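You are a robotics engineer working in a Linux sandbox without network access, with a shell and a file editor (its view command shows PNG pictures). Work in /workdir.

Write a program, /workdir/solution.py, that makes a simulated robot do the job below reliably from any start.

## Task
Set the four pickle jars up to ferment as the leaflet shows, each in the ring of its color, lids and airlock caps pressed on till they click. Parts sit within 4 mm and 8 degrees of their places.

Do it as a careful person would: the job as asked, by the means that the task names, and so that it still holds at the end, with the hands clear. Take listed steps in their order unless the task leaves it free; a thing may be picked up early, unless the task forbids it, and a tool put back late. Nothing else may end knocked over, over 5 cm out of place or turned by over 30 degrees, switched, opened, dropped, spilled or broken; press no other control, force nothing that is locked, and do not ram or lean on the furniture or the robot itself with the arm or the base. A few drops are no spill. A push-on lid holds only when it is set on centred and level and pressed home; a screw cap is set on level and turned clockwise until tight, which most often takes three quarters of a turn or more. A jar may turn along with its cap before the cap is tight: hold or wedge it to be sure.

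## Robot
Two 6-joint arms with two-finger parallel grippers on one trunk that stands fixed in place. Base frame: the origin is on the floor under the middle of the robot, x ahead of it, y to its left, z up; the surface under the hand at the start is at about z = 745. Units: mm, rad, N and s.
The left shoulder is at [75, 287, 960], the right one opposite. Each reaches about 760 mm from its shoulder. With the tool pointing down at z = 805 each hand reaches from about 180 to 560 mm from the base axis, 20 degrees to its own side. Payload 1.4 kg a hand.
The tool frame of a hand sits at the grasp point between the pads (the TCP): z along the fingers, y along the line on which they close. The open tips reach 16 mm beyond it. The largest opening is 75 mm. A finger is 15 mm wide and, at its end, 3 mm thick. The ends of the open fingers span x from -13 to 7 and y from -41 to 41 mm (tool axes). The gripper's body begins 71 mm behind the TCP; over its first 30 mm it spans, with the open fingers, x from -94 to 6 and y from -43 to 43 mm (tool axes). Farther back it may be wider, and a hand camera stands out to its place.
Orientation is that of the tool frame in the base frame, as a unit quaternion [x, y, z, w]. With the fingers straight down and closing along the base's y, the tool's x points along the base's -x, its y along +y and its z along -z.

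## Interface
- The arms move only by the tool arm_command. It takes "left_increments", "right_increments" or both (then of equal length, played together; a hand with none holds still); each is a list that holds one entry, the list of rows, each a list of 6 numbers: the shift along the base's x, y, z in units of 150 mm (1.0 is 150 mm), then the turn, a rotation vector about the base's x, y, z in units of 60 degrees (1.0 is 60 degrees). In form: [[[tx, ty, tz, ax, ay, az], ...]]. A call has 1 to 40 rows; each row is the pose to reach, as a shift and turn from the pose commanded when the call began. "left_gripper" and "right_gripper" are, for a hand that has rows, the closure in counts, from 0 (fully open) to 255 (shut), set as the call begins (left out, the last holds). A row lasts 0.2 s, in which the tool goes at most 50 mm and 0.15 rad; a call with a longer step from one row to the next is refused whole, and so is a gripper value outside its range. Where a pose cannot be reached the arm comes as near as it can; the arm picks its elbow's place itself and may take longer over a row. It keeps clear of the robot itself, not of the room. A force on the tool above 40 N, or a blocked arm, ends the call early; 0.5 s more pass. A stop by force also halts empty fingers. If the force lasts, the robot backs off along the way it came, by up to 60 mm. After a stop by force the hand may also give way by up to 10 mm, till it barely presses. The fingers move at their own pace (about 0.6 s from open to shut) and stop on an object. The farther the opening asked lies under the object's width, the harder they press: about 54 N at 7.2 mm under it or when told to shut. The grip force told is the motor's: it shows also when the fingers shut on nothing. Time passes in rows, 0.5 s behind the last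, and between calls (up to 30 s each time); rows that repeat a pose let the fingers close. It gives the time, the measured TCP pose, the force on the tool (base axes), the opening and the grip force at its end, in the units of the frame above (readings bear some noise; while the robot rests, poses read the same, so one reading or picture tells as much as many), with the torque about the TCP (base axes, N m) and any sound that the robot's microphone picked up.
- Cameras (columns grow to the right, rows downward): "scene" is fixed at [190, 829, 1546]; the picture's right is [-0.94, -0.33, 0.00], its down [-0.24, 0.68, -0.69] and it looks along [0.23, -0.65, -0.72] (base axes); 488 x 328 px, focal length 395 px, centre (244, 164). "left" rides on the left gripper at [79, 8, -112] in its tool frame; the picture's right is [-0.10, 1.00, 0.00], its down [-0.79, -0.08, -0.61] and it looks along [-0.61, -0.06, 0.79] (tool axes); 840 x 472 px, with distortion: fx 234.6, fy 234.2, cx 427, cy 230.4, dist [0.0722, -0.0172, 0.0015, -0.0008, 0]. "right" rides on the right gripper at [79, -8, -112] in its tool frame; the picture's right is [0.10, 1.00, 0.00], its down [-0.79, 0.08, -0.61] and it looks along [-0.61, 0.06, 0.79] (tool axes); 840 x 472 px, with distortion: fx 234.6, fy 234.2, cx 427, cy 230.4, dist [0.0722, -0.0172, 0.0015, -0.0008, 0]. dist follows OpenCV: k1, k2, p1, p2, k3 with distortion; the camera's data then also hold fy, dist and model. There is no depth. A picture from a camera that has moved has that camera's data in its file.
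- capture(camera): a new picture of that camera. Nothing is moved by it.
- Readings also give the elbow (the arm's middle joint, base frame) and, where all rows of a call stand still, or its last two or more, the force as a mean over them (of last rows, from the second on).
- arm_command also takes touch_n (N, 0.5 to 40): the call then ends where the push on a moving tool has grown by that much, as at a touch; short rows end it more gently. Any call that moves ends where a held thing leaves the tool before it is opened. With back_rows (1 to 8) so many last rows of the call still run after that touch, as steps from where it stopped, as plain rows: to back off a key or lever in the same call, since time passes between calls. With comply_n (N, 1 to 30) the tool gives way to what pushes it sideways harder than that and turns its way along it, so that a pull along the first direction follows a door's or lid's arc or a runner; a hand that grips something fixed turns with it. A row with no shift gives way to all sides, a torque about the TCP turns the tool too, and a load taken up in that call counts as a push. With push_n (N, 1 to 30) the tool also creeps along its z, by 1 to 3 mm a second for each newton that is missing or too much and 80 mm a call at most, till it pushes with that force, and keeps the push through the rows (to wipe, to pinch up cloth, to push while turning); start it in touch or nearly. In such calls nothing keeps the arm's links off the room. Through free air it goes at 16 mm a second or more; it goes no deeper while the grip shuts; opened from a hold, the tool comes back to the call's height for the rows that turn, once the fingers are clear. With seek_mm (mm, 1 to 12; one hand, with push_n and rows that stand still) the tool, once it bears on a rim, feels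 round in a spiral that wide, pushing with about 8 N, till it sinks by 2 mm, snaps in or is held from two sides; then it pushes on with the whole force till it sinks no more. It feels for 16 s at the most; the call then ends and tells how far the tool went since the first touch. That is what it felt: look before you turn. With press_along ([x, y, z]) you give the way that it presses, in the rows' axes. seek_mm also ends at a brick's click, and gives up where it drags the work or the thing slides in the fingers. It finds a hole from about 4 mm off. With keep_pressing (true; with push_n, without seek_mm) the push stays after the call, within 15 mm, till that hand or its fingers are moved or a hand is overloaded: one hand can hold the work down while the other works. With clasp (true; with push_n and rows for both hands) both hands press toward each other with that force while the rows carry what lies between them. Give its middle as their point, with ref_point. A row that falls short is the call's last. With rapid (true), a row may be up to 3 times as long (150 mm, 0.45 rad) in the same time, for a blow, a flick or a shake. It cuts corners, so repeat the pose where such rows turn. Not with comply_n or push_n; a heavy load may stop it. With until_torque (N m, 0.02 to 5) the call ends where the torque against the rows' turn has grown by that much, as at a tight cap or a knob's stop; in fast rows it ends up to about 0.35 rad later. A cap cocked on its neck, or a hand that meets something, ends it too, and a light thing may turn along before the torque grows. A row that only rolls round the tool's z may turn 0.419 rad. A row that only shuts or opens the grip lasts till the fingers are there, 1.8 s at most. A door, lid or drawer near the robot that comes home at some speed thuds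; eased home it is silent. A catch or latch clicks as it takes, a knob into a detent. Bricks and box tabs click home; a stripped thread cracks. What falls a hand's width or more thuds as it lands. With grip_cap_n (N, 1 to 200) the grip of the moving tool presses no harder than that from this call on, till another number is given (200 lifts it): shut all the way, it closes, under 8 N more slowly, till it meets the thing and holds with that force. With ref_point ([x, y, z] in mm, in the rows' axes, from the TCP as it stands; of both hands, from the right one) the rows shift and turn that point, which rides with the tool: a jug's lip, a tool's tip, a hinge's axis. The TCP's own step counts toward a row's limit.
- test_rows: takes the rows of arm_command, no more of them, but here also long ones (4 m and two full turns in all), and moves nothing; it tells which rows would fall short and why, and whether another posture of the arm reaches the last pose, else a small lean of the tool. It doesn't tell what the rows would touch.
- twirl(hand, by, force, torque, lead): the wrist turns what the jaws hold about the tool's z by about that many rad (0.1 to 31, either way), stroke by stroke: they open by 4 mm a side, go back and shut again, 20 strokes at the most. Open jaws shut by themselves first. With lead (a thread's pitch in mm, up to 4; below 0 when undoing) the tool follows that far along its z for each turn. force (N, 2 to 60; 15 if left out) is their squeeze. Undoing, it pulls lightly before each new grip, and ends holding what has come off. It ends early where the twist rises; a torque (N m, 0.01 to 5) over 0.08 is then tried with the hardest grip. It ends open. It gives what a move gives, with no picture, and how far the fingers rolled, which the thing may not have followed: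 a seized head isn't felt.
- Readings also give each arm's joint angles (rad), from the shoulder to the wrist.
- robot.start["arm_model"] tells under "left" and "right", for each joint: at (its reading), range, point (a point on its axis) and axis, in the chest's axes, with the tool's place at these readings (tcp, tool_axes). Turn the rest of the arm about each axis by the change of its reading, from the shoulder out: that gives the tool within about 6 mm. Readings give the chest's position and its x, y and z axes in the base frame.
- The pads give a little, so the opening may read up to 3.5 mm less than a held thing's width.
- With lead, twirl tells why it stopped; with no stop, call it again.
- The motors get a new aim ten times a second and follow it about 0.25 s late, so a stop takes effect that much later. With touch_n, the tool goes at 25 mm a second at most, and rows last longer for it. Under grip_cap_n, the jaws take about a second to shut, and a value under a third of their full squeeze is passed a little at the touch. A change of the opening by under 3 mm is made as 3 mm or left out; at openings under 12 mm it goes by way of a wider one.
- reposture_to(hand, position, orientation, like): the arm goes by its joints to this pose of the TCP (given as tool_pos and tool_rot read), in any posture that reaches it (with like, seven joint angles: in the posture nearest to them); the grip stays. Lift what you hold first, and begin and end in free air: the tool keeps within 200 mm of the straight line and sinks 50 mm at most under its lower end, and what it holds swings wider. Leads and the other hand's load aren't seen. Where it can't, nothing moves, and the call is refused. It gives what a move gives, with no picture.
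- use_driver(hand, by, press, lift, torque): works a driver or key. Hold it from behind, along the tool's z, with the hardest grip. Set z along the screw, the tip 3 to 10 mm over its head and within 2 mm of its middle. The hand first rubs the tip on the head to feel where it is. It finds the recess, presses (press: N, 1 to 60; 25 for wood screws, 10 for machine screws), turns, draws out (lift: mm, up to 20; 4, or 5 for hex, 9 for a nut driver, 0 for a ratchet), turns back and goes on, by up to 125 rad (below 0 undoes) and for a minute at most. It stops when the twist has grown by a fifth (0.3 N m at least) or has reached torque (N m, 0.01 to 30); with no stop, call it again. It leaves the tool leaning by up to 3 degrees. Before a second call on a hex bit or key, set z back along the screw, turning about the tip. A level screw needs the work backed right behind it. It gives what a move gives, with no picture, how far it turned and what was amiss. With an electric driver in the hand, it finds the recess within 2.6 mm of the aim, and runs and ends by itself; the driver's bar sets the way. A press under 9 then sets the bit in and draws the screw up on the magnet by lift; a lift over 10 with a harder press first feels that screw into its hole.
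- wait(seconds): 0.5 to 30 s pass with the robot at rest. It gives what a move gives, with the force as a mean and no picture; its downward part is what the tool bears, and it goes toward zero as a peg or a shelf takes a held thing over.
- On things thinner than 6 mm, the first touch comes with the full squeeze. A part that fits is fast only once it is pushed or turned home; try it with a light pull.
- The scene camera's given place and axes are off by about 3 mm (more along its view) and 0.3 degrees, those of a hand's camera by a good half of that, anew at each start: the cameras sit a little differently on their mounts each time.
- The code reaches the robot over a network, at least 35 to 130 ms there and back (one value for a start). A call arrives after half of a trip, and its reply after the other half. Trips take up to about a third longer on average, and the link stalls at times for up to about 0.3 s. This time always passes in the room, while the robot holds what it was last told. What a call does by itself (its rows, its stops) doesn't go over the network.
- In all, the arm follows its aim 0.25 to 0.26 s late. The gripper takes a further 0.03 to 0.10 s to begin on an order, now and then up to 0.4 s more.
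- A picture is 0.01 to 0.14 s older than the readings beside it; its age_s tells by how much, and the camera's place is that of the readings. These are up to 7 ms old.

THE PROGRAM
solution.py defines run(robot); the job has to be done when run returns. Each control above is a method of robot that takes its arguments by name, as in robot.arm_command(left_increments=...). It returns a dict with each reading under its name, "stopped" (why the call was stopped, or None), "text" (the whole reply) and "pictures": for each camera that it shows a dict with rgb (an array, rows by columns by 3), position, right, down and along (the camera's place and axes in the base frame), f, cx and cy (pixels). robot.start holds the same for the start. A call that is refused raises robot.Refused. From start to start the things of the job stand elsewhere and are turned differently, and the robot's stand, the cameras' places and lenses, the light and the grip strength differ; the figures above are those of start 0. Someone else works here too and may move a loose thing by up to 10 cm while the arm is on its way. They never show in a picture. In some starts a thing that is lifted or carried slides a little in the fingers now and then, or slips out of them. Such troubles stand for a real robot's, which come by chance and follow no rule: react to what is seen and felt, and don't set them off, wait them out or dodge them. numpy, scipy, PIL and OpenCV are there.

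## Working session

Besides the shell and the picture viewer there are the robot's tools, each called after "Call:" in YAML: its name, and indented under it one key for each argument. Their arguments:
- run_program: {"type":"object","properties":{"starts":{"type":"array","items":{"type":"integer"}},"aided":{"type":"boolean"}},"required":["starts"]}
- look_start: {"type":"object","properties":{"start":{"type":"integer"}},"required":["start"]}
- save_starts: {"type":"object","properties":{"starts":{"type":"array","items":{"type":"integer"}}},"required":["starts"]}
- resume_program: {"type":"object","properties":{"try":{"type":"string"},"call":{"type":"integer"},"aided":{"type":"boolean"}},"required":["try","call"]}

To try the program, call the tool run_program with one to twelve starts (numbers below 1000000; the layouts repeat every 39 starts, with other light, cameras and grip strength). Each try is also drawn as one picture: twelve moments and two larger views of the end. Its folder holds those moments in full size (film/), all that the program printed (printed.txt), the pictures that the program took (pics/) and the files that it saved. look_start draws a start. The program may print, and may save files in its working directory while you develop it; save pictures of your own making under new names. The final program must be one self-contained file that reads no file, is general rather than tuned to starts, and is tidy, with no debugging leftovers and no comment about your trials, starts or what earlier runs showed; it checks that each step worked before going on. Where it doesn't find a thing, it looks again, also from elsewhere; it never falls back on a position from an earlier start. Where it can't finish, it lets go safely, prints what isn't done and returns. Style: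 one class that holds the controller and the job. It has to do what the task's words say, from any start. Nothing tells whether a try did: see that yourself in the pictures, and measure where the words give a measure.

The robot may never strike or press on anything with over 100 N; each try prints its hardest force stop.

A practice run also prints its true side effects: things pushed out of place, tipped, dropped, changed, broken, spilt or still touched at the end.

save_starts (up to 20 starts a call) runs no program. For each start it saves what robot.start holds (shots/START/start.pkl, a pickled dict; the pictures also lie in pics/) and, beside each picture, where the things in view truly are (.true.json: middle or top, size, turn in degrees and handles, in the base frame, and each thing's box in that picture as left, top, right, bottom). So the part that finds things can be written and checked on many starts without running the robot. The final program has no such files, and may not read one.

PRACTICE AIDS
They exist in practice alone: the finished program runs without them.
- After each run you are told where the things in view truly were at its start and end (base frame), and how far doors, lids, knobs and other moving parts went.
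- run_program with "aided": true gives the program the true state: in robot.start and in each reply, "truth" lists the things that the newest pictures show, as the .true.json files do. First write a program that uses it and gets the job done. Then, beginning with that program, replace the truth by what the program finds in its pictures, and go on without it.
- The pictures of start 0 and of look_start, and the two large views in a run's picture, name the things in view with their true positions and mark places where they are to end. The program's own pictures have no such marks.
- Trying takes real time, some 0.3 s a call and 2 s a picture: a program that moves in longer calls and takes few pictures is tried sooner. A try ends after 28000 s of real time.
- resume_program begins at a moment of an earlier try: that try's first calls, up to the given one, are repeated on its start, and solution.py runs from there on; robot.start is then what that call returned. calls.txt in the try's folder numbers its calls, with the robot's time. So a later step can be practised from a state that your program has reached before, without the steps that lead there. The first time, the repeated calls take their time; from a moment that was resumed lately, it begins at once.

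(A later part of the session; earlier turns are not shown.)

```bash
cd /workdir; cat src/50_find.py
```

```text
# ------------------------------------------------------------------------------ finding things
# Each pixel is shared out among tints by how near it is to their sample colours.

PALETTE = {
    "table": [(215, 158, 118), (111, 71, 40), (207, 148, 99), (145, 100, 64)],
    "board": [(83, 67, 42), (263, 241, 178), (249, 226, 163), (191, 171, 117)],
    "caddy": [(136, 102, 90), (102, 59, 37), (103, 68, 53)],
    "mint": [(100, 129, 108), (121, 128, 97), (147, 177, 158)],
    "white": [(269, 266, 265), (104, 90, 65), (204, 178, 169)],
    "black": [(108, 104, 101), (65, 56, 47)],
    "grey": [(107, 94, 73), (176, 169, 166), (134, 124, 111)],
    "red": [(237, 144, 121), (204, 58, 42), (185, 76, 57), (157, 28, 17)],
    "green": [(119, 160, 95), (149, 157, 107), (18, 29, 6), (87, 79, 45)],
    "orange": [(145, 84, 45), (262, 205, 117), (123, 42, 8), (264, 172, 72)],
    "purple": [(89, 61, 54), (97, 49, 59), (47, 12, 37), (174, 127, 152), (155, 92, 167)],
    "yellow": [(106, 73, 9), (267, 254, 109), (124, 96, 45), (209, 197, 117)],
}
# For each kind of part: its tints, the heights above ground at which it shows, and rings (radius, height) inside it.
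LOOKS = {
    "jar": ("", (28, 50, 62), [(25, 6), (25, 25), (25, 45), (25, 64), (12, 64)]),
    "weight": ("mint", (5, 14), [(20, 1.5), (20, 7), (6, 14), (6, 23)]),
    "lid": ("white black", (8, 18), [(28, 3), (28, 12), (20, 12), (11, 24)]),
    "airlock": ("grey white", (14, 26, 42), [(2, 3), (2, 11), (12, 21), (12, 33), (12, 46), (12, 57)]),
    "cap": ("red", (5, 12), [(16, 1.5), (16, 11), (8, 6)]),
}
WOOD = np.array([1.39, 1.0, 0.655])
CELL = 4.0
GRID = np.stack(np.meshgrid(np.arange(150, 900, CELL), np.arange(-760, 760, CELL), indexing="ij"), -1)


@functools.cache
def tint_table():
    """The share of each tint for every colour of 6 bits a channel."""
    def feature(rgb):
        return np.float32(np.log(np.add(rgb, 12.0)) @ [[12, 0, 4 / 3], [-12, 10, 4 / 3], [0, -10, 4 / 3]])

    colours = feature(np.indices((64, 64, 64)).reshape(3, -1).T * 4 + 1.5)
    near = np.array([functools.reduce(np.logaddexp, (-np.sum((colours - sample)**2, 1) for sample in feature(samples)))
                     for samples in PALETTE.values()]).T
    near = np.exp(near - near.max(1, keepdims=True))
    return near / near.sum(1, keepdims=True)


@functools.cache
def tints(names):
    """For every colour, the joint share of the named tints."""
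    return tint_table()[:, [list(PALETTE).index(name) for name in names.split()]].sum(1)


def colour_code(rgb):
    """The place of colours in the tint table."""
    return np.int32(rgb) // 4 @ np.int32([4096, 64, 1])


def smoothed(rgb, balance):
    return cv2.transform(cv2.GaussianBlur(rgb, (0, 0), 0.6), np.diag(balance))


def sample(view, points):
    """The colours at which points appear in a view, and whether they are in it and clear of the hands."""
    pixels, depth = project(view, points)
    inside = np.clip(pixels, 0, view.size - 1)
    u, v = np.moveaxis(np.rint(inside).astype(int), -1, 0)
    return view.smooth[v, u], (depth > 40) & (inside == pixels).all(-1) & (view.free[v, u] > 0)


def white_balance(views):
    """The gains that give the table its own colour in these views of one camera."""
    balance, points = np.ones(3), np.insert(patch((300, 750), (-550, 550))[::23], 2, TABLE, 1)
    colours = np.vstack([colours[shown] for colours, shown in (sample(view, points) for view in views)])
    for _ in range(3):
        wood = colours[tints("table")[colour_code(np.minimum(colours * balance, 255))] > 0.5] + 1.0
        balance = WOOD / np.median(wood / wood[:, 1:2], 0)
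    return balance


def unhidden(view, solids):
    """A mask of the pixels in which none of the solids shows."""
    width, height = view.size
    pixels = np.mgrid[4:height:8, 4:width:8][::-1].reshape(2, -1).T
    rays = np.c_[unproject(view, pixels), np.ones(len(pixels))] @ view.rotation.T
    hidden = blocked(view.position, view.position + 900 * rays, solids).reshape(height // 8, -1)
    return np.uint8(cv2.resize(np.float32(hidden), (width, height)) < 0.02)


def mask_hands(view):
    """Gives a view the solids of both hands, and a mask of the pixels in which neither shows."""
    view.hands = np.concatenate([
        placed(loft_solids(hand_lofts(arm.hand, opening)[2 * (arm.hand == view.hand):], 1.5),
               *true_pose(arm.hand, arm.error, q)) for arm, q, opening in view.arms])
    view.free = unhidden(view, view.hands)


def colour_votes(views, points, table):
    """What a colour table says of points, as a mean over the views in which the nearer count more."""
    total, seen = 0, 0.1
    for view in views:
        colours, shown = sample(view, points)
        weight = np.float32(shown * 300.0**2 / np.maximum(np.sum((points - view.position)**2, -1), 200**2))
        total, seen = total + table[colour_code(colours)].T * weight.T, seen + weight.T
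    return (total / seen).T


def tint_maps(views, heights):
    """For each tint, its share in each cell of the grid at these heights."""
    shares = colour_votes(views, np.dstack([GRID, np.broadcast_to(heights, GRID.shape[:2])]), tint_table())
    return dict(zip(PALETTE, np.moveaxis(shares, -1, 0)))


def patch(x, y):
    """Points that fill a rectangle."""
    return np.mgrid[x[0] + 1:x[1]:2, y[0] + 1:y[1]:2].reshape(2, -1).T


def best_place(kind, layers, yaws):
    """A thing on the table, placed so that each layer's points gather the most from its map."""
    best, reach = None, int(max(norm(points).max() for points, _ in layers) / CELL) + 2
    for yaw in np.radians(yaws):
        score = 0
        for points, values in layers:
            kernel = np.zeros((2 * reach + 1,) * 2, np.float32)
            np.add.at(kernel, tuple(np.rint(points @ turn(2, yaw)[:2, :2].T / CELL + reach).astype(int).T), 1)
            score = score + cv2.filter2D(values, -1, kernel / len(points), borderType=cv2.BORDER_CONSTANT)
        if not best or score.max() > best.score:
            best = thing_at(kind, [*GRID.reshape(-1, 2)[score.argmax()], TABLE], turn(2, yaw), score=score.max())
    return best


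def settle(thing, views, others, spreads):
    """Fits a thing's outline by searches of narrowing spread."""
    for spread in spreads:
        move_to(thing, search(thing, views, spread_of(thing, *spread), others))
    return thing


def evidence(thing, views, others):
    """How much more of a thing's outline lies on edges than chance would have it."""
    share, total = support(all_marks(thing, views, 1, others))
    return (share - 0.4) * total


def find_caddy(views):
    shares, around = tint_maps(views, TABLE + 35), SPINS[:, :2, 0] * 35.5
    caddy = best_place("caddy", [(around + at, shares[colour]) for colour, at in RING_PLACES.items()], range(0, 360, 4))
    return settle(caddy, views, [], [(3, 3, 0.02), (1.5, 1.5, 0.01)]) if caddy.score > 1 else None


def find_boards(views, top):
    """The plain board and the one with the sockets."""
    shares, boards = tint_maps(views, BOARD), []
    light = np.where(top, shares["board"] - shares["table"] - shares["caddy"], -0.5)
    inside, around = patch((-140, 140), (-135, 135)), patch((-156, 156), (-151, 151))
    for _ in range(2):
        board = best_place("board", [(inside, 3 * light), (around, -2 * light)], range(0, 180, 3))
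        light[(np.abs((GRID - board.p[:2]) @ board.r[:2, :2]) < 140).all(-1)] = -1
        ways = [settle(thing_at(kind, board.p, board.r @ turn(2, k * np.pi / 2)), views, [],
                       [(3, 2, 0.02), (1.5, 1, 0.01)]) for kind, count in (("board", 2), ("rack", 4))
                for k in range(count)]
        boards.append(max(ways, key=lambda way: evidence(way, views, [])))
    return boards


def find_table(wood):
    """The cells of the table top, from the share of its tint in each."""
    pieces = ndimage.label(ndimage.binary_opening(ndimage.gaussian_filter(wood, 1.5) > 0.5, iterations=2))[0]
    cells = np.argwhere((pieces > 0) & (np.bincount(pieces.ravel()) > 1500)[pieces])[:, ::-1].astype(np.int32)
    corners = np.int32(cv2.boxPoints(cv2.minAreaRect(cells)))
    return cv2.fillConvexPoly(np.zeros(wood.shape, np.uint8), corners, 1) > 0


def find_leaflet(wood, bare):
    """The leaflet that leans back from the bare table, and the cells that it covers."""
    paper = (1 - 2 * wood) * bare * (GRID[..., 0] > 500)
    edge = best_place("board", [(patch((0, 60), (-208, 208)), paper), (patch((-30, 0), (-230, 230)), -paper)],
                      range(-45, 46, 3))
    local = (GRID - edge.p[:2]) @ edge.r[:2, :2]
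    return (obstacle([box((-8, 200), (-225, 225), (-100, 320))], edge.p, edge.r @ turn(1, 0.54)),
            (local[..., 0] > -20) & (np.abs(local[..., 1]) < 235 + 0.15 * local[..., 0]))


def ground_heights(grounds):
    """For each cell of the grid, the height of what a part would come to rest on."""
    heights = np.full(GRID.shape[:2], TABLE)
    for ground in grounds:
        for top in np.unique(ground.shape.blocks[:, 7]) + ground.p[2]:
            points = np.c_[GRID.reshape(-1, 2), np.full(heights.size, top - 3)]
            np.maximum(heights, top, where=distance(points, ground, 1.0).reshape(heights.shape) < -1.5, out=heights)
    return heights


def cell_of(points):
    index = np.clip(np.rint((points[..., :2] - GRID[0, 0]) / CELL), 0, np.subtract(GRID.shape[:2], 1))
    return tuple(np.moveaxis(index.astype(int), -1, 0))


def core_points(kind):
    return np.vstack([np.c_[radius * SPINS[k % 2 * 2::4, :2, 0], np.full(9, height)]
                      for k, (radius, height) in enumerate(LOOKS[kind][2])])


def colour_match(views, points, tint, others):
    """How much of a tint the views show at sets of points, not counting those inside other things."""
    share, flat = colour_votes(views, points, tints(tint)), points.reshape(-1, 3)
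    for other in others:
        if other.kind in PARTS and norm(middle(other) - flat[0]) < 130:
            share = share * (distance(flat, other, 5.0) > 2).reshape(share.shape)
    return share.mean(-1)


def resting_poses(kind, tint, views, near, heights, others):
    """The likeliest ways for a part to rest near a place, by its colour: parts, the best first."""
    figure, core, rim = SHAPES[kind], core_points(kind), rim_points(kind)
    tilts = {"jar": (18, 65, 90), "airlock": (65, 90)}.get(kind, (14, 26, 145))
    r = np.array([np.eye(3), turn(1, np.pi)] + [spin @ turn(1, np.radians(tilt)) for tilt in tilts
                                                for spin in SPINS[::2 if 60 < tilt < 100 else 4]])
    centres, shifts = np.tile(near, (len(r), 1)), np.indices((3, 3)).reshape(2, -1).T - 1
    for step, keep in ((figure.span / 4, 24), (figure.span / 8, 14), (figure.span / 18, 14)):
        feet = centres[:, None] + step * shifts - apply(r, core.mean(0))[:, None, :2]
        feet = np.dstack([feet, np.zeros(feet.shape[:2])])
        edges = feet[:, :, None] + (rim @ r.transpose(0, 2, 1))[:, None]
        feet[..., 2] = (heights[cell_of(edges)] - edges[..., 2]).max(-1)
        score = colour_match(views, feet[:, :, None] + (core @ r.transpose(0, 2, 1))[:, None], tint, others)
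        order = np.argsort(-score.max(1) - (r[:, 2, 2] > 0.999))[:keep]
        r, feet, score = r[order], feet[order, score.argmax(1)[order]], score.max(1)[order]
        centres = (feet + apply(r, core.mean(0)))[:, :2]
    return [thing_at(kind, feet[k], r[k], tint=tint, match=score[k]) for k in np.argsort(-score)]


def rate(part, views, others):
    """Notes how well a part's colour and outline are borne out; upside down is the less likely."""
    points = core_points(part.kind) @ part.r.T + part.p
    part.match = colour_match(views, points, part.tint, [other for other in others if other is not part])
    part.support = support(all_marks(part, views, 1, others))[0]
    part.score = part.match * (part.support - 0.3) * (0.8 if part.r[2, 2] < -0.3 else 1)
    return part


def nearest_views(views, point, count):
    return sorted(views, key=lambda view: norm(view.position - point) + 1000 * ~sample(view, point)[1])[:count]


def fit_part(kind, tint, views, near, heights, others):
    """The part near a place, in the pose that its colour and its outline bear out best, or None."""
    def fit(pose):
        return rate(settle(pose, views, others, [(2.5, 2, 0.1), (1.2, 1.2, 0.04)]), views, others)

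    def vary(twists):
        return max([best] + [fit(twisted(best, twist)) for twist in twists], key=lambda pose: pose.score)

    slides = np.linspace(-1, 1, 7) * SHAPES[kind].height / 3
    views = nearest_views(views, np.r_[near, heights[cell_of(near)] + 20], 9)
    poses, tried = resting_poses(kind, tint, views, near, heights, others), []
    if poses[0].match < 0.22:
        return None
    for pose in sorted(poses, key=lambda pose: pose.r[2, 2] < 0.999):
        if pose.match > 0.8 * poses[0].match and len(tried) < 5 and all(
                angle_between(pose.r[:, 2], other.r[:, 2]) > 0.2 for other in tried):
            tried.append(fit(pose))
            if pose.support > 0.62 and pose.match > poses[0].match - 0.02 and pose.r[2, 2] > 0.99:
                break
    best = max(tried, key=lambda pose: pose.score)
    if best.r[2, 2] < 0.5 and best.support < 0.45 and best.match > 0.4:
        best = vary([np.r_[slide * (spin @ best.r[:, 2]), rotvec(spin)] for spin in SPINS[::2] for slide in slides[4::2]])
    if 0.37 < best.support < 0.62:
        best = vary([np.r_[slide * best.r[:, 2], flip * best.r[:, 0]] for slide in slides for flip in (0, np.pi)]
                    if best.r[2, 2] < 0.8 else [np.r_[0, 0, 0, 0.2 * spin[:, 0]] for spin in SPINS[::9]])
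    return best if best.match > 0.22 and best.support > 0.43 else None


def find_parts(wanted, views, area, leaflet, heights, known):
    """Up to the wanted number of parts of each kind and tint, in the area and apart from known things."""
    terrain, found = ndimage.grey_closing(ndimage.grey_opening(heights, 7), 7), []
    paper = placed(loft_solids([np.array([(320, 0, 1, -210, 210), (0, 0, 1, -210, 210)])], 10), leaflet.p, leaflet.r)
    plain = [copy_of(view, free=view.free & unhidden(view, paper)) for view in views]
    for kind, tint, count in wanted:
        blur, fits = SHAPES[kind].radius / CELL / 2, []
        shares = [colour_votes(plain, np.dstack([GRID, terrain + height]), tints(tint)) for height in LOOKS[kind][1]]
        strength = area * np.max([ndimage.gaussian_filter(share, blur) - 0.7 * ndimage.gaussian_filter(share, 5 * blur)
                                  for share in shares], 0)
        for thing in known + found:
            if thing.kind in PARTS:
                strength[footprint(thing)] = 0
            elif thing.kind == "caddy" and kind == "jar":
                strength[norm(GRID - (thing.p + thing.r[:, :2] @ RING_PLACES[tint])[:2]) < 70] *= 0.4
        for _ in range(count + 4):
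            near, peak, others = GRID.reshape(-1, 2)[strength.argmax()], strength.max(), known + found + fits
            if peak < (0.15 if len(fits) < count else 0.9 * min(part.strength for part in fits)):
                break
            part = fit_part(kind, tint, views, near, heights, others)
            if part and area[cell_of(middle(part))] and all(
                    norm(middle(part) - middle(other)) > 22 for other in others if other.kind in PARTS):
                part.strength = peak
                strength[footprint(part)] = 0
                fits.append(part)
            strength[norm(GRID - near) < 1.3 * SHAPES[kind].radius] = 0
        fits = sorted(fits, key=lambda part: -part.score)[:count]
        for k, part in enumerate(fits):
            others = known + found + fits[:k] + fits[k + 1:]
            if part.r[2, 2] < 0.8 and any(norm(middle(part) - middle(other)) < 80 for other in fits[k + 1:] + fits[:k]):
                again = fit_part(kind, tint, views, middle(part)[:2], heights, others)
                fits[k] = again if again and again.score > part.score else part
        found += fits
    return found


def footprint(part):
    """The cells of the grid that a part takes up, with a margin."""
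    points = np.c_[GRID.reshape(-1, 2), np.full(GRID[..., 0].size, middle(part)[2])]
    return distance(points, part, 9.0).reshape(GRID.shape[:2]) < 8


def faintest(part):
    """The least share of its outline on edges at which a part counts as seen."""
    return 0.28 if part.kind in SMALL else 0.42


def is_gone(part, view, others):
    """Whether a view shows the place of a part, but neither its colour nor its outline."""
    points = core_points(part.kind) @ part.r.T + part.p
    colours, shown = sample(view, points)
    shown &= ~blocked(view.position, points, cover(part, view, others))
    return (shown.mean() > 0.7 and tints(part.tint)[colour_code(colours[shown])].mean() < 0.1
            and support(all_marks(part, [view], 1, others))[0] < faintest(part))


def refit(thing, views, others, spread):
    """Fits a thing near where it was; it is looked for farther off if that leaves it poorly borne out."""
    def fit(*spreads):
        pose = settle(copy_of(thing), views, rest, spreads)
        return support(all_marks(pose, views, 1, rest))[0], pose

    rest = [other for other in others if other is not thing]
    share, pose = fit(spread)
    if share < 0.6:
        wider, farther = fit(2.5 * np.array(spread), 0.6 * np.array(spread))
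        if wider > share + 0.06:
            share, pose = wider, farther
    move_to(thing, pose)
    return share


def apart(a, b):
    """The distance between the middles of two poses of a part, and the angle between their axes."""
    return np.array([norm(middle(a) - middle(b)), angle_between(a.r[:, 2], b.r[:, 2])])


def in_place(part, goal):
    """Whether a part, as it is seen, sits at a goal."""
    off = middle(part) - middle(goal)
    return norm(off[:2]) < 4.5 and abs(off[2]) < 4.5 and apart(part, goal)[1] < 0.12


def anchor(things, views, heights, calibration):
    """Corrects the calibration with the things' outlines and with what stands flat on the ground."""
    for _ in range(2):
        priors, spreads = [], []
        for thing in things:
            ground = heights[cell_of(thing.p)] if thing.kind in PARTS else TABLE
            flat = thing.kind not in PARTS or (thing.r[2, 2] > 0.997 and abs(thing.p[2] - ground) < 2.5)
            priors.append(thing_at(thing.kind, [*thing.p[:2], ground]) if flat else thing)
            spreads.append(spread_of(thing, 8, 0.4 if flat else 5, 0.01 if flat and thing.kind in PARTS else 0.05))
        adjust(things, spreads, views, [], priors, calibration)
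```

```bash
cd /workdir; cat src/60_plan.py src/70_control.py
```

```text
# ---------------------------------------------------------------------------------- planning
# A grip is the tool's pose in the frame of the part that it holds, with the width held. A hold is
# a height on the part's axis, how far along the fingers the axis passes, the width and a cost.

HOLDS = {
    "jar": [(62, -2, 60, 0), (72, -2, 60, 0.3), (50, 4, 60, 0.6), (30, 6, 60, 1.2)],
    "weight": [(19, 10, 16, 0), (22, 11, 16, 0.2), (4, 12, 44, 2)],
    "lid": [(20.5, 10, 25, 0), (22, 11, 25, 0.3), (7, 11, 60, 2)],
    "airlock": [(40, 5, 30, 0), (40, 10, 30, 0.2), (51, 9, 30, 0.6), (28, 9, 30, 0.8), (8, 10, 9, 1.5)],
    "cap": [(7, 11, 36, 0), (8.5, 11, 36, 0.3), (4.5, 11, 36, 0.8)],
}
LEANS = np.radians(np.r_[-165:-29:15, -20, -8, 5:62:8, 70, 80, 90:181:15])
NO_LOAD = np.zeros((0, 3))
REST = np.array([0.0, -0.05, 1.45, 1.1, np.pi / 2, 0.0])
ASIDE = REST - [0.9, 0, 0, 0, 0, 0]
WIDEST = 75.0


@functools.cache
def grips(kind):
    """All the grips on a kind of part that touch it with the pads alone."""
    result, part = [], thing_at(kind, np.zeros(3))
    for (height, depth, width, cost), lean in itertools.product(HOLDS[kind], LEANS):
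        r = tool_down(0, lean)
        p = UP * height - r[:, 2] * depth
        if distance(p + hand_points("left", width + 4) @ r.T, part).min() > 0.7:
            result.append(Record(p=p, r=r, width=width, wide=min(width + 14, WIDEST), loose=width + 10,
                                 cost=cost + 1.5 * abs(lean - 0.25)))
    return result


def gripping(part, grip, near):
    """The tool's pose for a grip on a part, turned about the part's axis as near as can be to a pose."""
    fit = grip.r @ near.r.T @ part.r
    r = part.r @ turn(2, np.arctan2(fit[0, 1] - fit[1, 0], fit[0, 0] + fit[1, 1]))
    return Record(p=part.p + r @ grip.p, r=r @ grip.r, way=near.way)


def load_of(part, grip):
    """A held part's rim points in the tool frame."""
    return (rim_points(part.kind) - grip.p) @ grip.r


def clearance(arm, q, opening, obstacles, load=NO_LOAD, limit=25.0):
    """How far an arm at each set of motor angles stays from the obstacles, up to the limit."""
    points, radii = arm_points(arm, q, opening, load)
    gap = np.full(len(q), limit)
    for chosen in (radii < 10, radii >= 10):
        flat, reach = points[:, chosen].reshape(-1, 3), limit + radii[chosen].max()
        low, high = flat.min(0) - reach, flat.max(0) + reach
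        for thing in obstacles:
            if norm(np.clip(thing.p, low, high) - thing.p) < thing.shape.extent:
                gap = np.minimum(gap, (distance(flat, thing, reach).reshape(len(q), -1) - radii[chosen]).min(1))
    return gap


def posture_cost(q):
    return 6 * np.maximum(0.3 - joint_room(q), 0) + 0.25 * (q[..., 4] - np.pi / 2)**2 + 0.25 * q[..., 5]**2


def stance(arm, part, grip, opening, grounds, obstacles, least=1.0):
    """The best way round to have this grip on a part, or None.

    It holds the tool's pose, the way out from there (up, but in the plane of the fingers) and a cost.
    """
    p, r = part.p + part.r @ SPINS @ grip.p, part.r @ SPINS @ grip.r
    way = unit(UP - r[..., 1] * r[:, 2, 1:2])
    chosen = np.flatnonzero((r[:, 2, 2] < 0.1) & (joint_room(inverse(arm.hand, p, r)) > -0.02))
    if not len(chosen):
        return None
    line = p[chosen] + np.array([0, 20, 72])[:, None, None] * way[chosen]
    q = motor_angles(arm.hand, arm.error, line, np.stack([r[chosen]] * 3))
    keep = joint_room(q).min(0) > (0.06 if least > 0 else 0.03)
    if keep.any():
        keep[keep] = clearance(arm, q[0, keep], opening, grounds, limit=2.0) > least - 0.3
    if not keep.any():
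        return None
    chosen, q = chosen[keep], q[:, keep]
    gap = clearance(arm, q.reshape(-1, 6), opening, obstacles, limit=14.0).reshape(3, -1).min(0)
    cost = posture_cost(q[0]) + 5 * (1 - gap / 14)**3 + 4 * r[chosen, 2, 1]**2
    k = np.argmin(np.where(gap > least, cost, np.inf))
    return Record(arm=arm, part=part, grip=grip, p=p[chosen[k]], r=r[chosen[k]], way=way[chosen[k]],
                  cost=cost[k], gap=gap[k]) if gap[k] > least else None


def meeting(give, take, obstacles, least):
    """The tool poses at which one hand, with its grip, passes a part to the other, or None."""
    spins, giver, taker = SPINS[::3], give.arm, take.arm
    gap = np.full(len(spins), 12.0)
    for held, coming in ((give.grip.width, take.grip.wide), (give.grip.wide, take.grip.width)):
        skin = (take.grip.p + hand_points(taker.hand, coming) @ take.grip.r.T) @ spins.transpose(0, 2, 1)
        hand = obstacle(hand_blocks(giver.hand, held), give.grip.p, give.grip.r)
        gap = np.minimum(gap, distance(skin.reshape(-1, 3), hand, 12.0).reshape(len(spins), -1).min(1))
    if gap.max() < least:
        return None
    random = np.random.default_rng(0)
    spins = spins[random.choice(np.flatnonzero(gap >= max(least, gap.max() - 2)), 6000)]
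    r, p = Rotation.random(6000, random).as_matrix(), random.uniform([260, -60, 970], [420, 60, 1060], (6000, 3))
    sides = [(giver, p + r @ give.grip.p, r @ give.grip.r), (taker, p + r @ spins @ take.grip.p, r @ spins @ take.grip.r)]
    q = np.array([[inverse(arm.hand, at - back * axes[..., 2], axes) for back in (0, 70)] for arm, at, axes in sides])
    cost = np.where(joint_room(q).min((0, 1)) > 0.2, posture_cost(q).sum((0, 1)), np.inf)
    cost += (sides[0][2][:, 2, 2] + sides[1][2][:, 2, 2]) + 2 * np.abs(sides[0][2][:, 2, 1])
    for k in np.argsort(cost)[:min(40, np.isfinite(cost).sum())]:
        links_apart = clearance(taker, q[1, :, k], take.grip.wide, arm_obstacles(giver, q[0, 0, k], 0)[1:]).min() > 24
        if links_apart and all(clearance(arm, angles, WIDEST, obstacles).min() > 24
                               for arm, angles in zip((giver, taker), q[:, :, k])):
            return [Record(p=at[k], r=axes[k], way=-axes[k, :, 2], gap=gap.max()) for _, at, axes in sides]
    return None


def placing(arm, goal, grip, grounds, obstacles, least=1.0):
    """The stance for setting a part in its place; a weight may be let go a little above it."""
    found = []
    for drop in (0, 7, 14) if goal.kind == "weight" else (0,):
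        place = stance(arm, thing_at(goal.kind, goal.p + drop * UP), grip, grip.loose, grounds, obstacles, least)
        if place:
            place.goal, place.drop, place.cost = goal, drop, place.cost + grip.cost + drop / 5
            found.append(place)
    return min(found, key=lambda place: place.cost, default=None)


def resample(hand, path, step):
    """Points along a path of motor angles, about a step (mm) apart, and the way covered at each."""
    share = np.linspace(0, 1, 12, endpoint=False)[:, None]
    q = np.vstack([a + share * (b - a) for a, b in zip(path, path[1:])] + [path[-1]])
    way = np.r_[0, np.cumsum(strides(hand, q) + 1e-6)]
    even = np.linspace(0, way[-1], 2 + int(way[-1] / step))
    return np.array([np.interp(even, way, column) for column in q.T]).T, even


def strides(hand, q):
    """The length of each step of the tool, a turn counting as much as it does toward a row's limit."""
    p, r = forward(hand, q)
    return np.maximum(norm(np.diff(p, axis=0)), 333 * norm(rotvec(r[1:] @ r[:-1].transpose(0, 2, 1))))


def route(arm, start, goal, opening, obstacles, load):
    """The shortest of some paths of motor angles that stays clear of the obstacles, or None.

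    A load is carried low and away from the table's near edge where that can be done.
    """
    def raised(q, by):
        return np.clip(q + by * np.array([0, -1, 0, 1, 0, 0]), Q_MIN + 0.05, Q_MAX - 0.05)

    def cost(track):
        p = forward(arm.hand, track[1])[0] * [-1, 0, 1]
        return track[2][-1] + (6 * (p.max(0) - p[[0, -1]].max(0)).sum() if len(load) else 0)

    rises, random = (0, 0.07, 0.15, 0.25, 0.4, 0.6), np.random.default_rng(0)
    paths = [[start, raised(start, a), raised(goal, b), goal] for a in rises for b in rises]
    paths += [[start, raised(start, a), REST + random.normal(0, 0.3, 6) * [1.5, 1, 1, 1, 1, 1], raised(goal, b), goal]
              for a, b in random.choice(rises, (60, 2))]
    for height in np.linspace(0, 1, 100)**2 * 110 if len(load) else []:
        p, r = forward(arm.hand, start + np.outer(random.uniform([0, 0.5], [0.5, 1]), goal - start))
        p[:, 2] = np.minimum(p[:, 2], forward(arm.hand, np.array([start, goal]))[0][:, 2].max())
        paths.append([start, *inverse(arm.hand, p + random.normal([0, 0, height], [45, 45, 0]), r), goal])
    tracks = [(path, *resample(arm.hand, path, 14)) for path in paths if joint_room(np.array(path[1:-1])).min() > 0.03]
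    ends = clearance(arm, np.array([start, goal]), opening, obstacles, load) - 1
    if ends[1] < -4:
        return None
    best, least = None, -12.0
    for path, q, way in sorted(tracks, key=cost):
        needed = np.minimum(np.minimum(ends[0] + 0.3 * way, ends[1] + 0.3 * (way[-1] - way)), 24)
        spare = (clearance(arm, q, opening, obstacles, load) - needed).min()
        if spare >= 0:
            return path
        if spare > least:
            best, least = path, spare
    return best


def angles_at(arm, pose, heights):
    """The motor angles with the tool backed off from a pose along its way out."""
    p = pose.p + np.multiply.outer(heights, pose.way)
    return motor_angles(arm.hand, arm.error, p, np.broadcast_to(pose.r, p.shape + (3,)))


def viewpoints(arm, target, ranges):
    """Motor angles at which the hand's camera sees the target clear of its fingers, and its places."""
    grid = np.array(list(itertools.product(np.radians(np.arange(-130, 131, 13)), np.radians([12, 30, 48, 66]),
                                           np.radians([-35, 0, 35]), ranges)))
    heading, pitch, aside, away = grid.T
    r = tool_down(heading, pitch)
    sight = r @ turn(1, -0.3) @ turn(0, aside)[..., 2:]
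    eye = target - away[:, None] * sight[..., 0]
    q = motor_angles(arm.hand, arm.error, eye - r @ CAMERA, r)
    keep = joint_room(q) > 0.1
    return q[keep], eye[keep]


# ------------------------------------------------------------------------ controller and job

FRICTION = np.array([0.009, 0.011, 0.015, 0.016, 0.015, 0.013])
FRICTION_BY_LOAD = np.array([0, 0.002, 0, 0, 0, 0])
STIFFNESS = np.array([80.0, 80.0, 80.0, 10.0, 10.0, 10.0])
RUN_UP = np.array([0.012, 0.025, 0.02, 0.025, 0.025, 0.025])
TRIM = np.array([[0, -0.008, -0.004, -0.006, -0.001, -0.004], [0, -0.007, 0.004, 0.004, 0.001, 0.004]])
APPROACH, ENTRY = 22, 15
BASES = {"weight": 0, "lid": 0, "airlock": 2, "cap": 2}
GAPS = {"jar": 28, "weight": 41, "lid": 18, "airlock": 25, "cap": 17}
PUSHES = {"jar": [4], "weight": [], "lid": [8, 17, 23, 29, 35], "airlock": [8, 18], "cap": [7, 16, 22, 28, 34]}
NUDGES = {"jar": 3, "weight": 2, "lid": 7, "airlock": 4, "cap": 7}
CLICKING = ("lid", "cap")
KIT = [("lid", "white black", 4), ("cap", "red", 4), ("weight", "mint", 4),
       *(("jar", colour, 1) for colour in RING_PLACES), ("airlock", "grey white", 4)]
# Poses of the left tool for looking over the table: x, y, z, and heading, pitch and bank in degrees.
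LOOKOUTS = np.array([(480, 120, 940, -85, 20, 0), (510, 250, 960, -80, -10, 25), (510, 520, 980, -75, -5, 20),
                     (430, 520, 940, -50, 40, 0), (220, 550, 950, 5, 30, 5), (220, 310, 1000, 5, 20, -5),
                     (420, 270, 940, -10, 45, 0), (220, 110, 950, 15, 30, 0), (510, 80, 980, 80, -10, -30),
                     (490, 260, 950, 100, 5, -5), (470, 430, 940, 95, 15, 0)])
WEIGHTS = {"jar": 2.0, "weight": 0.4, "lid": 0.15, "airlock": 0.1, "cap": 0.05}
BODY = obstacle([box((-80, 165), (-450, 450), (830, 892)), drum(30, 890, 1700)]
                + [drum(62, 890, 1000, at=arm_base(hand)[:2]) for hand in SIDE])
TABLE_TOP = obstacle([box((150, 1100), (-900, 900), (TABLE - 100, TABLE))])


class Setback(Exception):
    """A step did not work out."""


class Fermenter:
    """Drives the two arms, keeps track of the kit and puts it together."""

    def __init__(self, robot):
        self.robot = robot
        self.reading = robot.start
        self.sounds = []
        self.arms = [Record(hand=hand, error=ERROR_MEAN, balance=np.ones(3), trim=TRIM.copy(), sense=np.ones(6),
                            adrift=False, part=None, grip=None, taken_at=0) for hand in SIDE]
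        for arm in self.arms:
            arm.aim = self.angles(arm)
        self.things, self.grounds, self.fixtures = [], [TABLE_TOP], [BODY]
        self.caddy, self.leaflet, self.area, self.boards = None, None, None, []
        self.stacks = {colour: [] for colour in RING_PLACES}
        self.random, self.setbacks = np.random.default_rng(0), 0

    # ---- readings

    def other(self, arm):
        return self.arms[arm is self.arms[0]]

    def angles(self, arm):
        """The motor readings, made finer with the tool's reading."""
        q = np.delete(self.reading[arm.hand + "_joint angles"], 2)
        miss = self.reading[arm.hand + "_tool_pos"] - forward(arm.hand, q)[0]
        slope = jacobian(arm.hand, q)[:3]
        return q + slope.T @ np.linalg.solve(slope @ slope.T + 2500 * np.eye(3), miss)

    def opening(self, arm):
        return self.reading[arm.hand + "_grip_width"]

    def grips_well(self, arm, grip):
        return abs(self.opening(arm) - grip.width + 1) < 3.5

    def tool(self, arm):
        q = self.angles(arm)
        return true_pose(arm.hand, arm.error, q, arm.aim - q)

    def obstacles(self, arm):
        """All that an arm has to keep off, except for the table and the boards."""
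        other = self.other(arm)
        return ([thing for thing in self.things if thing is not arm.part] + self.fixtures
                + arm_obstacles(other, self.angles(other), self.opening(other)))

    def holder(self):
        return next((arm for arm in self.arms if arm.part), None)

    def capture(self, arm):
        picture = self.robot.capture(camera=arm.hand)["pictures"][arm.hand]
        axes = np.array([picture["right"], picture["down"], picture["along"]]).T
        q = self.angles(arm)
        view = Record(hand=arm.hand, q=q, lag=arm.aim - q, rgb=picture["rgb"], dist=np.array(picture["dist"]),
                      told=(np.array(picture["position"]), Rotation.from_matrix(axes).as_matrix()),
                      focal=np.array([picture["f"], picture["fy"]]), centre=np.array([picture["cx"], picture["cy"]]),
                      size=np.array(picture["rgb"].shape[1::-1]), smooth=smoothed(picture["rgb"], arm.balance),
                      arms=[(each, self.angles(each), self.opening(each)) for each in self.arms])
        view.position, view.rotation = camera_pose(view, arm.error)
        mask_hands(view)
        return view

    # ---- moving

    def send(self, arm, aims, opening=None, **options):
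        """Runs an arm's command through these motor angles."""
        rows = [arm.aim]
        for aim in np.clip(aims, Q_MIN + 0.02, Q_MAX - 0.02):
            count = 1
            while strides(arm.hand, np.linspace(rows[-1], aim, count + 1)).max() > 48:
                count += 1
            rows += list(np.linspace(rows[-1], aim, count + 1)[1:])
        if opening is not None:
            options[arm.hand + "_gripper"] = round(255 * (1 - np.clip(opening / WIDEST, 0, 1)))
        for first in range(1, len(rows), 40):
            p, r = forward(arm.hand, np.array(rows[first - 1:first + 40]))
            options[arm.hand + "_increments"] = [
                np.hstack([(p[1:] - p[0]) / 150, rotvec(r[1:] @ r[0].T) / (np.pi / 3)]).tolist()]
            self.reading = self.robot.arm_command(**options)
            arm.aim = rows[first:first + 40][-1]
            self.sounds.append(self.reading.get("heard") or "")
            trouble = self.reading["stopped"] or next((key for key in self.reading if "out of reach" in key), None)
            for each in self.arms if trouble else []:
                each.aim, each.adrift = self.angles(each), True
            trouble = self.follow_loads() or trouble
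            if trouble:
                raise Setback(trouble)

    def follow_loads(self):
        """Moves held parts along with their hands, and tells if one has left the fingers."""
        for arm in self.arms:
            part = arm.part
            if part and self.opening(arm) < 3:
                arm.part = None
                self.forget(part)
                return f"the {part.kind} has slipped out of the {arm.hand} hand"
            if part:
                p, r = self.tool(arm)
                part.r = r @ arm.grip.r.T
                part.p = p - part.r @ arm.grip.p
        return None

    def note_grip(self, arm, part, grip):
        """Records how a hand holds a part, from where both are now."""
        p, r = self.tool(arm)
        arm.part, arm.grip = part, copy_of(grip, p=part.r.T @ (p - part.p), r=part.r.T @ r)

    def regain(self, arm):
        """Gives the arm a known command again after a call that was cut short, if it is free enough."""
        q = self.angles(arm)
        p, r = forward(arm.hand, q)
        with contextlib.suppress(self.robot.Refused):
            self.reading = self.robot.reposture_to(hand=arm.hand, position=p.tolist(), like=np.insert(q, 2, 0).tolist(),
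                                                   orientation=Rotation.from_matrix(r).as_quat().tolist())
            arm.aim, arm.adrift = q, False

    def friction(self, arm, q):
        return FRICTION + FRICTION_BY_LOAD * np.abs(gravity_torque(arm.hand, q))

    def give(self, arm, q, force):
        """How far the command has to lead the joints for the tool to exert this force."""
        return jacobian(arm.hand, q)[:3].T @ force / 1000 / STIFFNESS

    def trim_index(self, arm):
        return (arm.sense > 0).astype(int), np.arange(6)

    def bearing(self, arm, q):
        return self.give(arm, q, UP * WEIGHTS[arm.part.kind]) if arm.part else 0.0

    def drive(self, arm, path, stride=40, opening=None):
        """Follows a path of motor angles, easing in and out, with the command ahead of the friction."""
        q, way = resample(arm.hand, path, 2)
        time = np.linspace(0, 1, 4 + int(1.25 * way[-1] / stride))
        q = q[np.rint((0.5 * time + 0.5 * time**2 * (3 - 2 * time)) * (len(q) - 1)).astype(int)]
        lead = self.friction(arm, q[1:]) * np.tanh(np.diff(q, axis=0) / 0.002)
        aims = q[1:] + lead + self.bearing(arm, q[-1])
        self.send(arm, [*aims, aims[-1], aims[-1]], opening)

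    def travel(self, arm, goal, opening=None):
        """Goes through free air to these motor angles; the other arm makes way as far as it has to."""
        load, other = load_of(arm.part, arm.grip) if arm.part else NO_LOAD, self.other(arm)
        width = opening or self.opening(arm)
        if not joint_room(goal) > 0:
            raise Setback("out of reach")
        retreats = [] if other.part or goal is REST or goal is ASIDE else [REST, ASIDE]
        while True:
            room = clearance(arm, goal[None], width, arm_obstacles(other, self.angles(other), WIDEST), load)[0]
            path = (room > 22 or not retreats) and route(arm, self.angles(arm), goal, width,
                                                         self.obstacles(arm) + self.grounds, load)
            if path:
                break
            if not retreats:
                raise Setback(f"the {arm.hand} arm has no free way")
            self.travel(other, retreats.pop(0))
        self.drive(arm, path, 30 if arm.part else 42, opening)
        if arm.adrift and goal is REST:
            self.regain(arm)

    def glide(self, arm, q):
        """The aims that take each joint through these angles in its present sense."""
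        if not np.isfinite(q).all():
            raise Setback("out of reach")
        aims = q + arm.sense * self.friction(arm, q[-1]) + self.bearing(arm, q[-1]) + arm.trim[self.trim_index(arm)]
        return [*aims, aims[-1]]

    def hover(self, arm, pose, height):
        """Comes down to a height over a tool pose, along its way in.

        Every joint takes a run-up, so that its friction repeats and the arm's trim can learn it.
        """
        left = np.linspace(1, 0, 14)**1.6
        q, here = angles_at(arm, pose, height + APPROACH * left), self.angles(arm)
        arm.sense = np.where(q[-1] - q[0] < -0.004, -1, 1)
        q -= np.outer(left, arm.sense * np.maximum(RUN_UP - np.abs(q[-1] - q[0]), 0))
        down = self.glide(arm, q)
        up = (resample(arm.hand, [here, q[0]], 14)[0][1:] + self.bearing(arm, here)
              + self.friction(arm, here) * np.tanh((q[0] - here) / 0.004))
        self.send(arm, [*up, up[-1], *down])
        if norm(self.tool(arm)[0] - pose.p - height * pose.way) > 16 and not arm.adrift:
            raise Setback(f"something holds the {arm.hand} hand back")
        arm.trim[self.trim_index(arm)] += 0.7 * np.clip(self.shortfall(arm, q[-1]), -0.012, 0.012)
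        arm.trim = np.clip(arm.trim, TRIM - 0.018, TRIM + 0.018)

    def descend(self, arm, pose, top, stop):
        """Goes on down from a hover."""
        q = angles_at(arm, pose, stop + (top - stop) * np.linspace(1, 0, 7 + int((top - stop) / 4))**1.3)
        arm.sense = np.where(np.abs(q[-1] - q[0]) > 0.004, np.sign(q[-1] - q[0]), arm.sense)
        self.send(arm, self.glide(arm, q))

    def shortfall(self, arm, q):
        return q - motor_angles(arm.hand, arm.error, *self.tool(arm))

    def rise(self, arm, height, way=UP):
        """Goes straight up, or as far up as the arm reaches."""
        p, r = self.tool(arm)
        q = angles_at(arm, Record(p=p, r=r, way=way), np.linspace(0, height, 9)[1:])
        self.drive(arm, [self.angles(arm), self.angles(arm), *q[joint_room(q) > 0.03]], 14)

    def let_go(self, arm, opening, way=UP):
        arm.part = None
        self.send(arm, [self.angles(arm)] * 2, opening)
        if self.opening(arm) < opening - 4:
            self.send(arm, [arm.aim], opening)
        self.rise(arm, 60, way)
```

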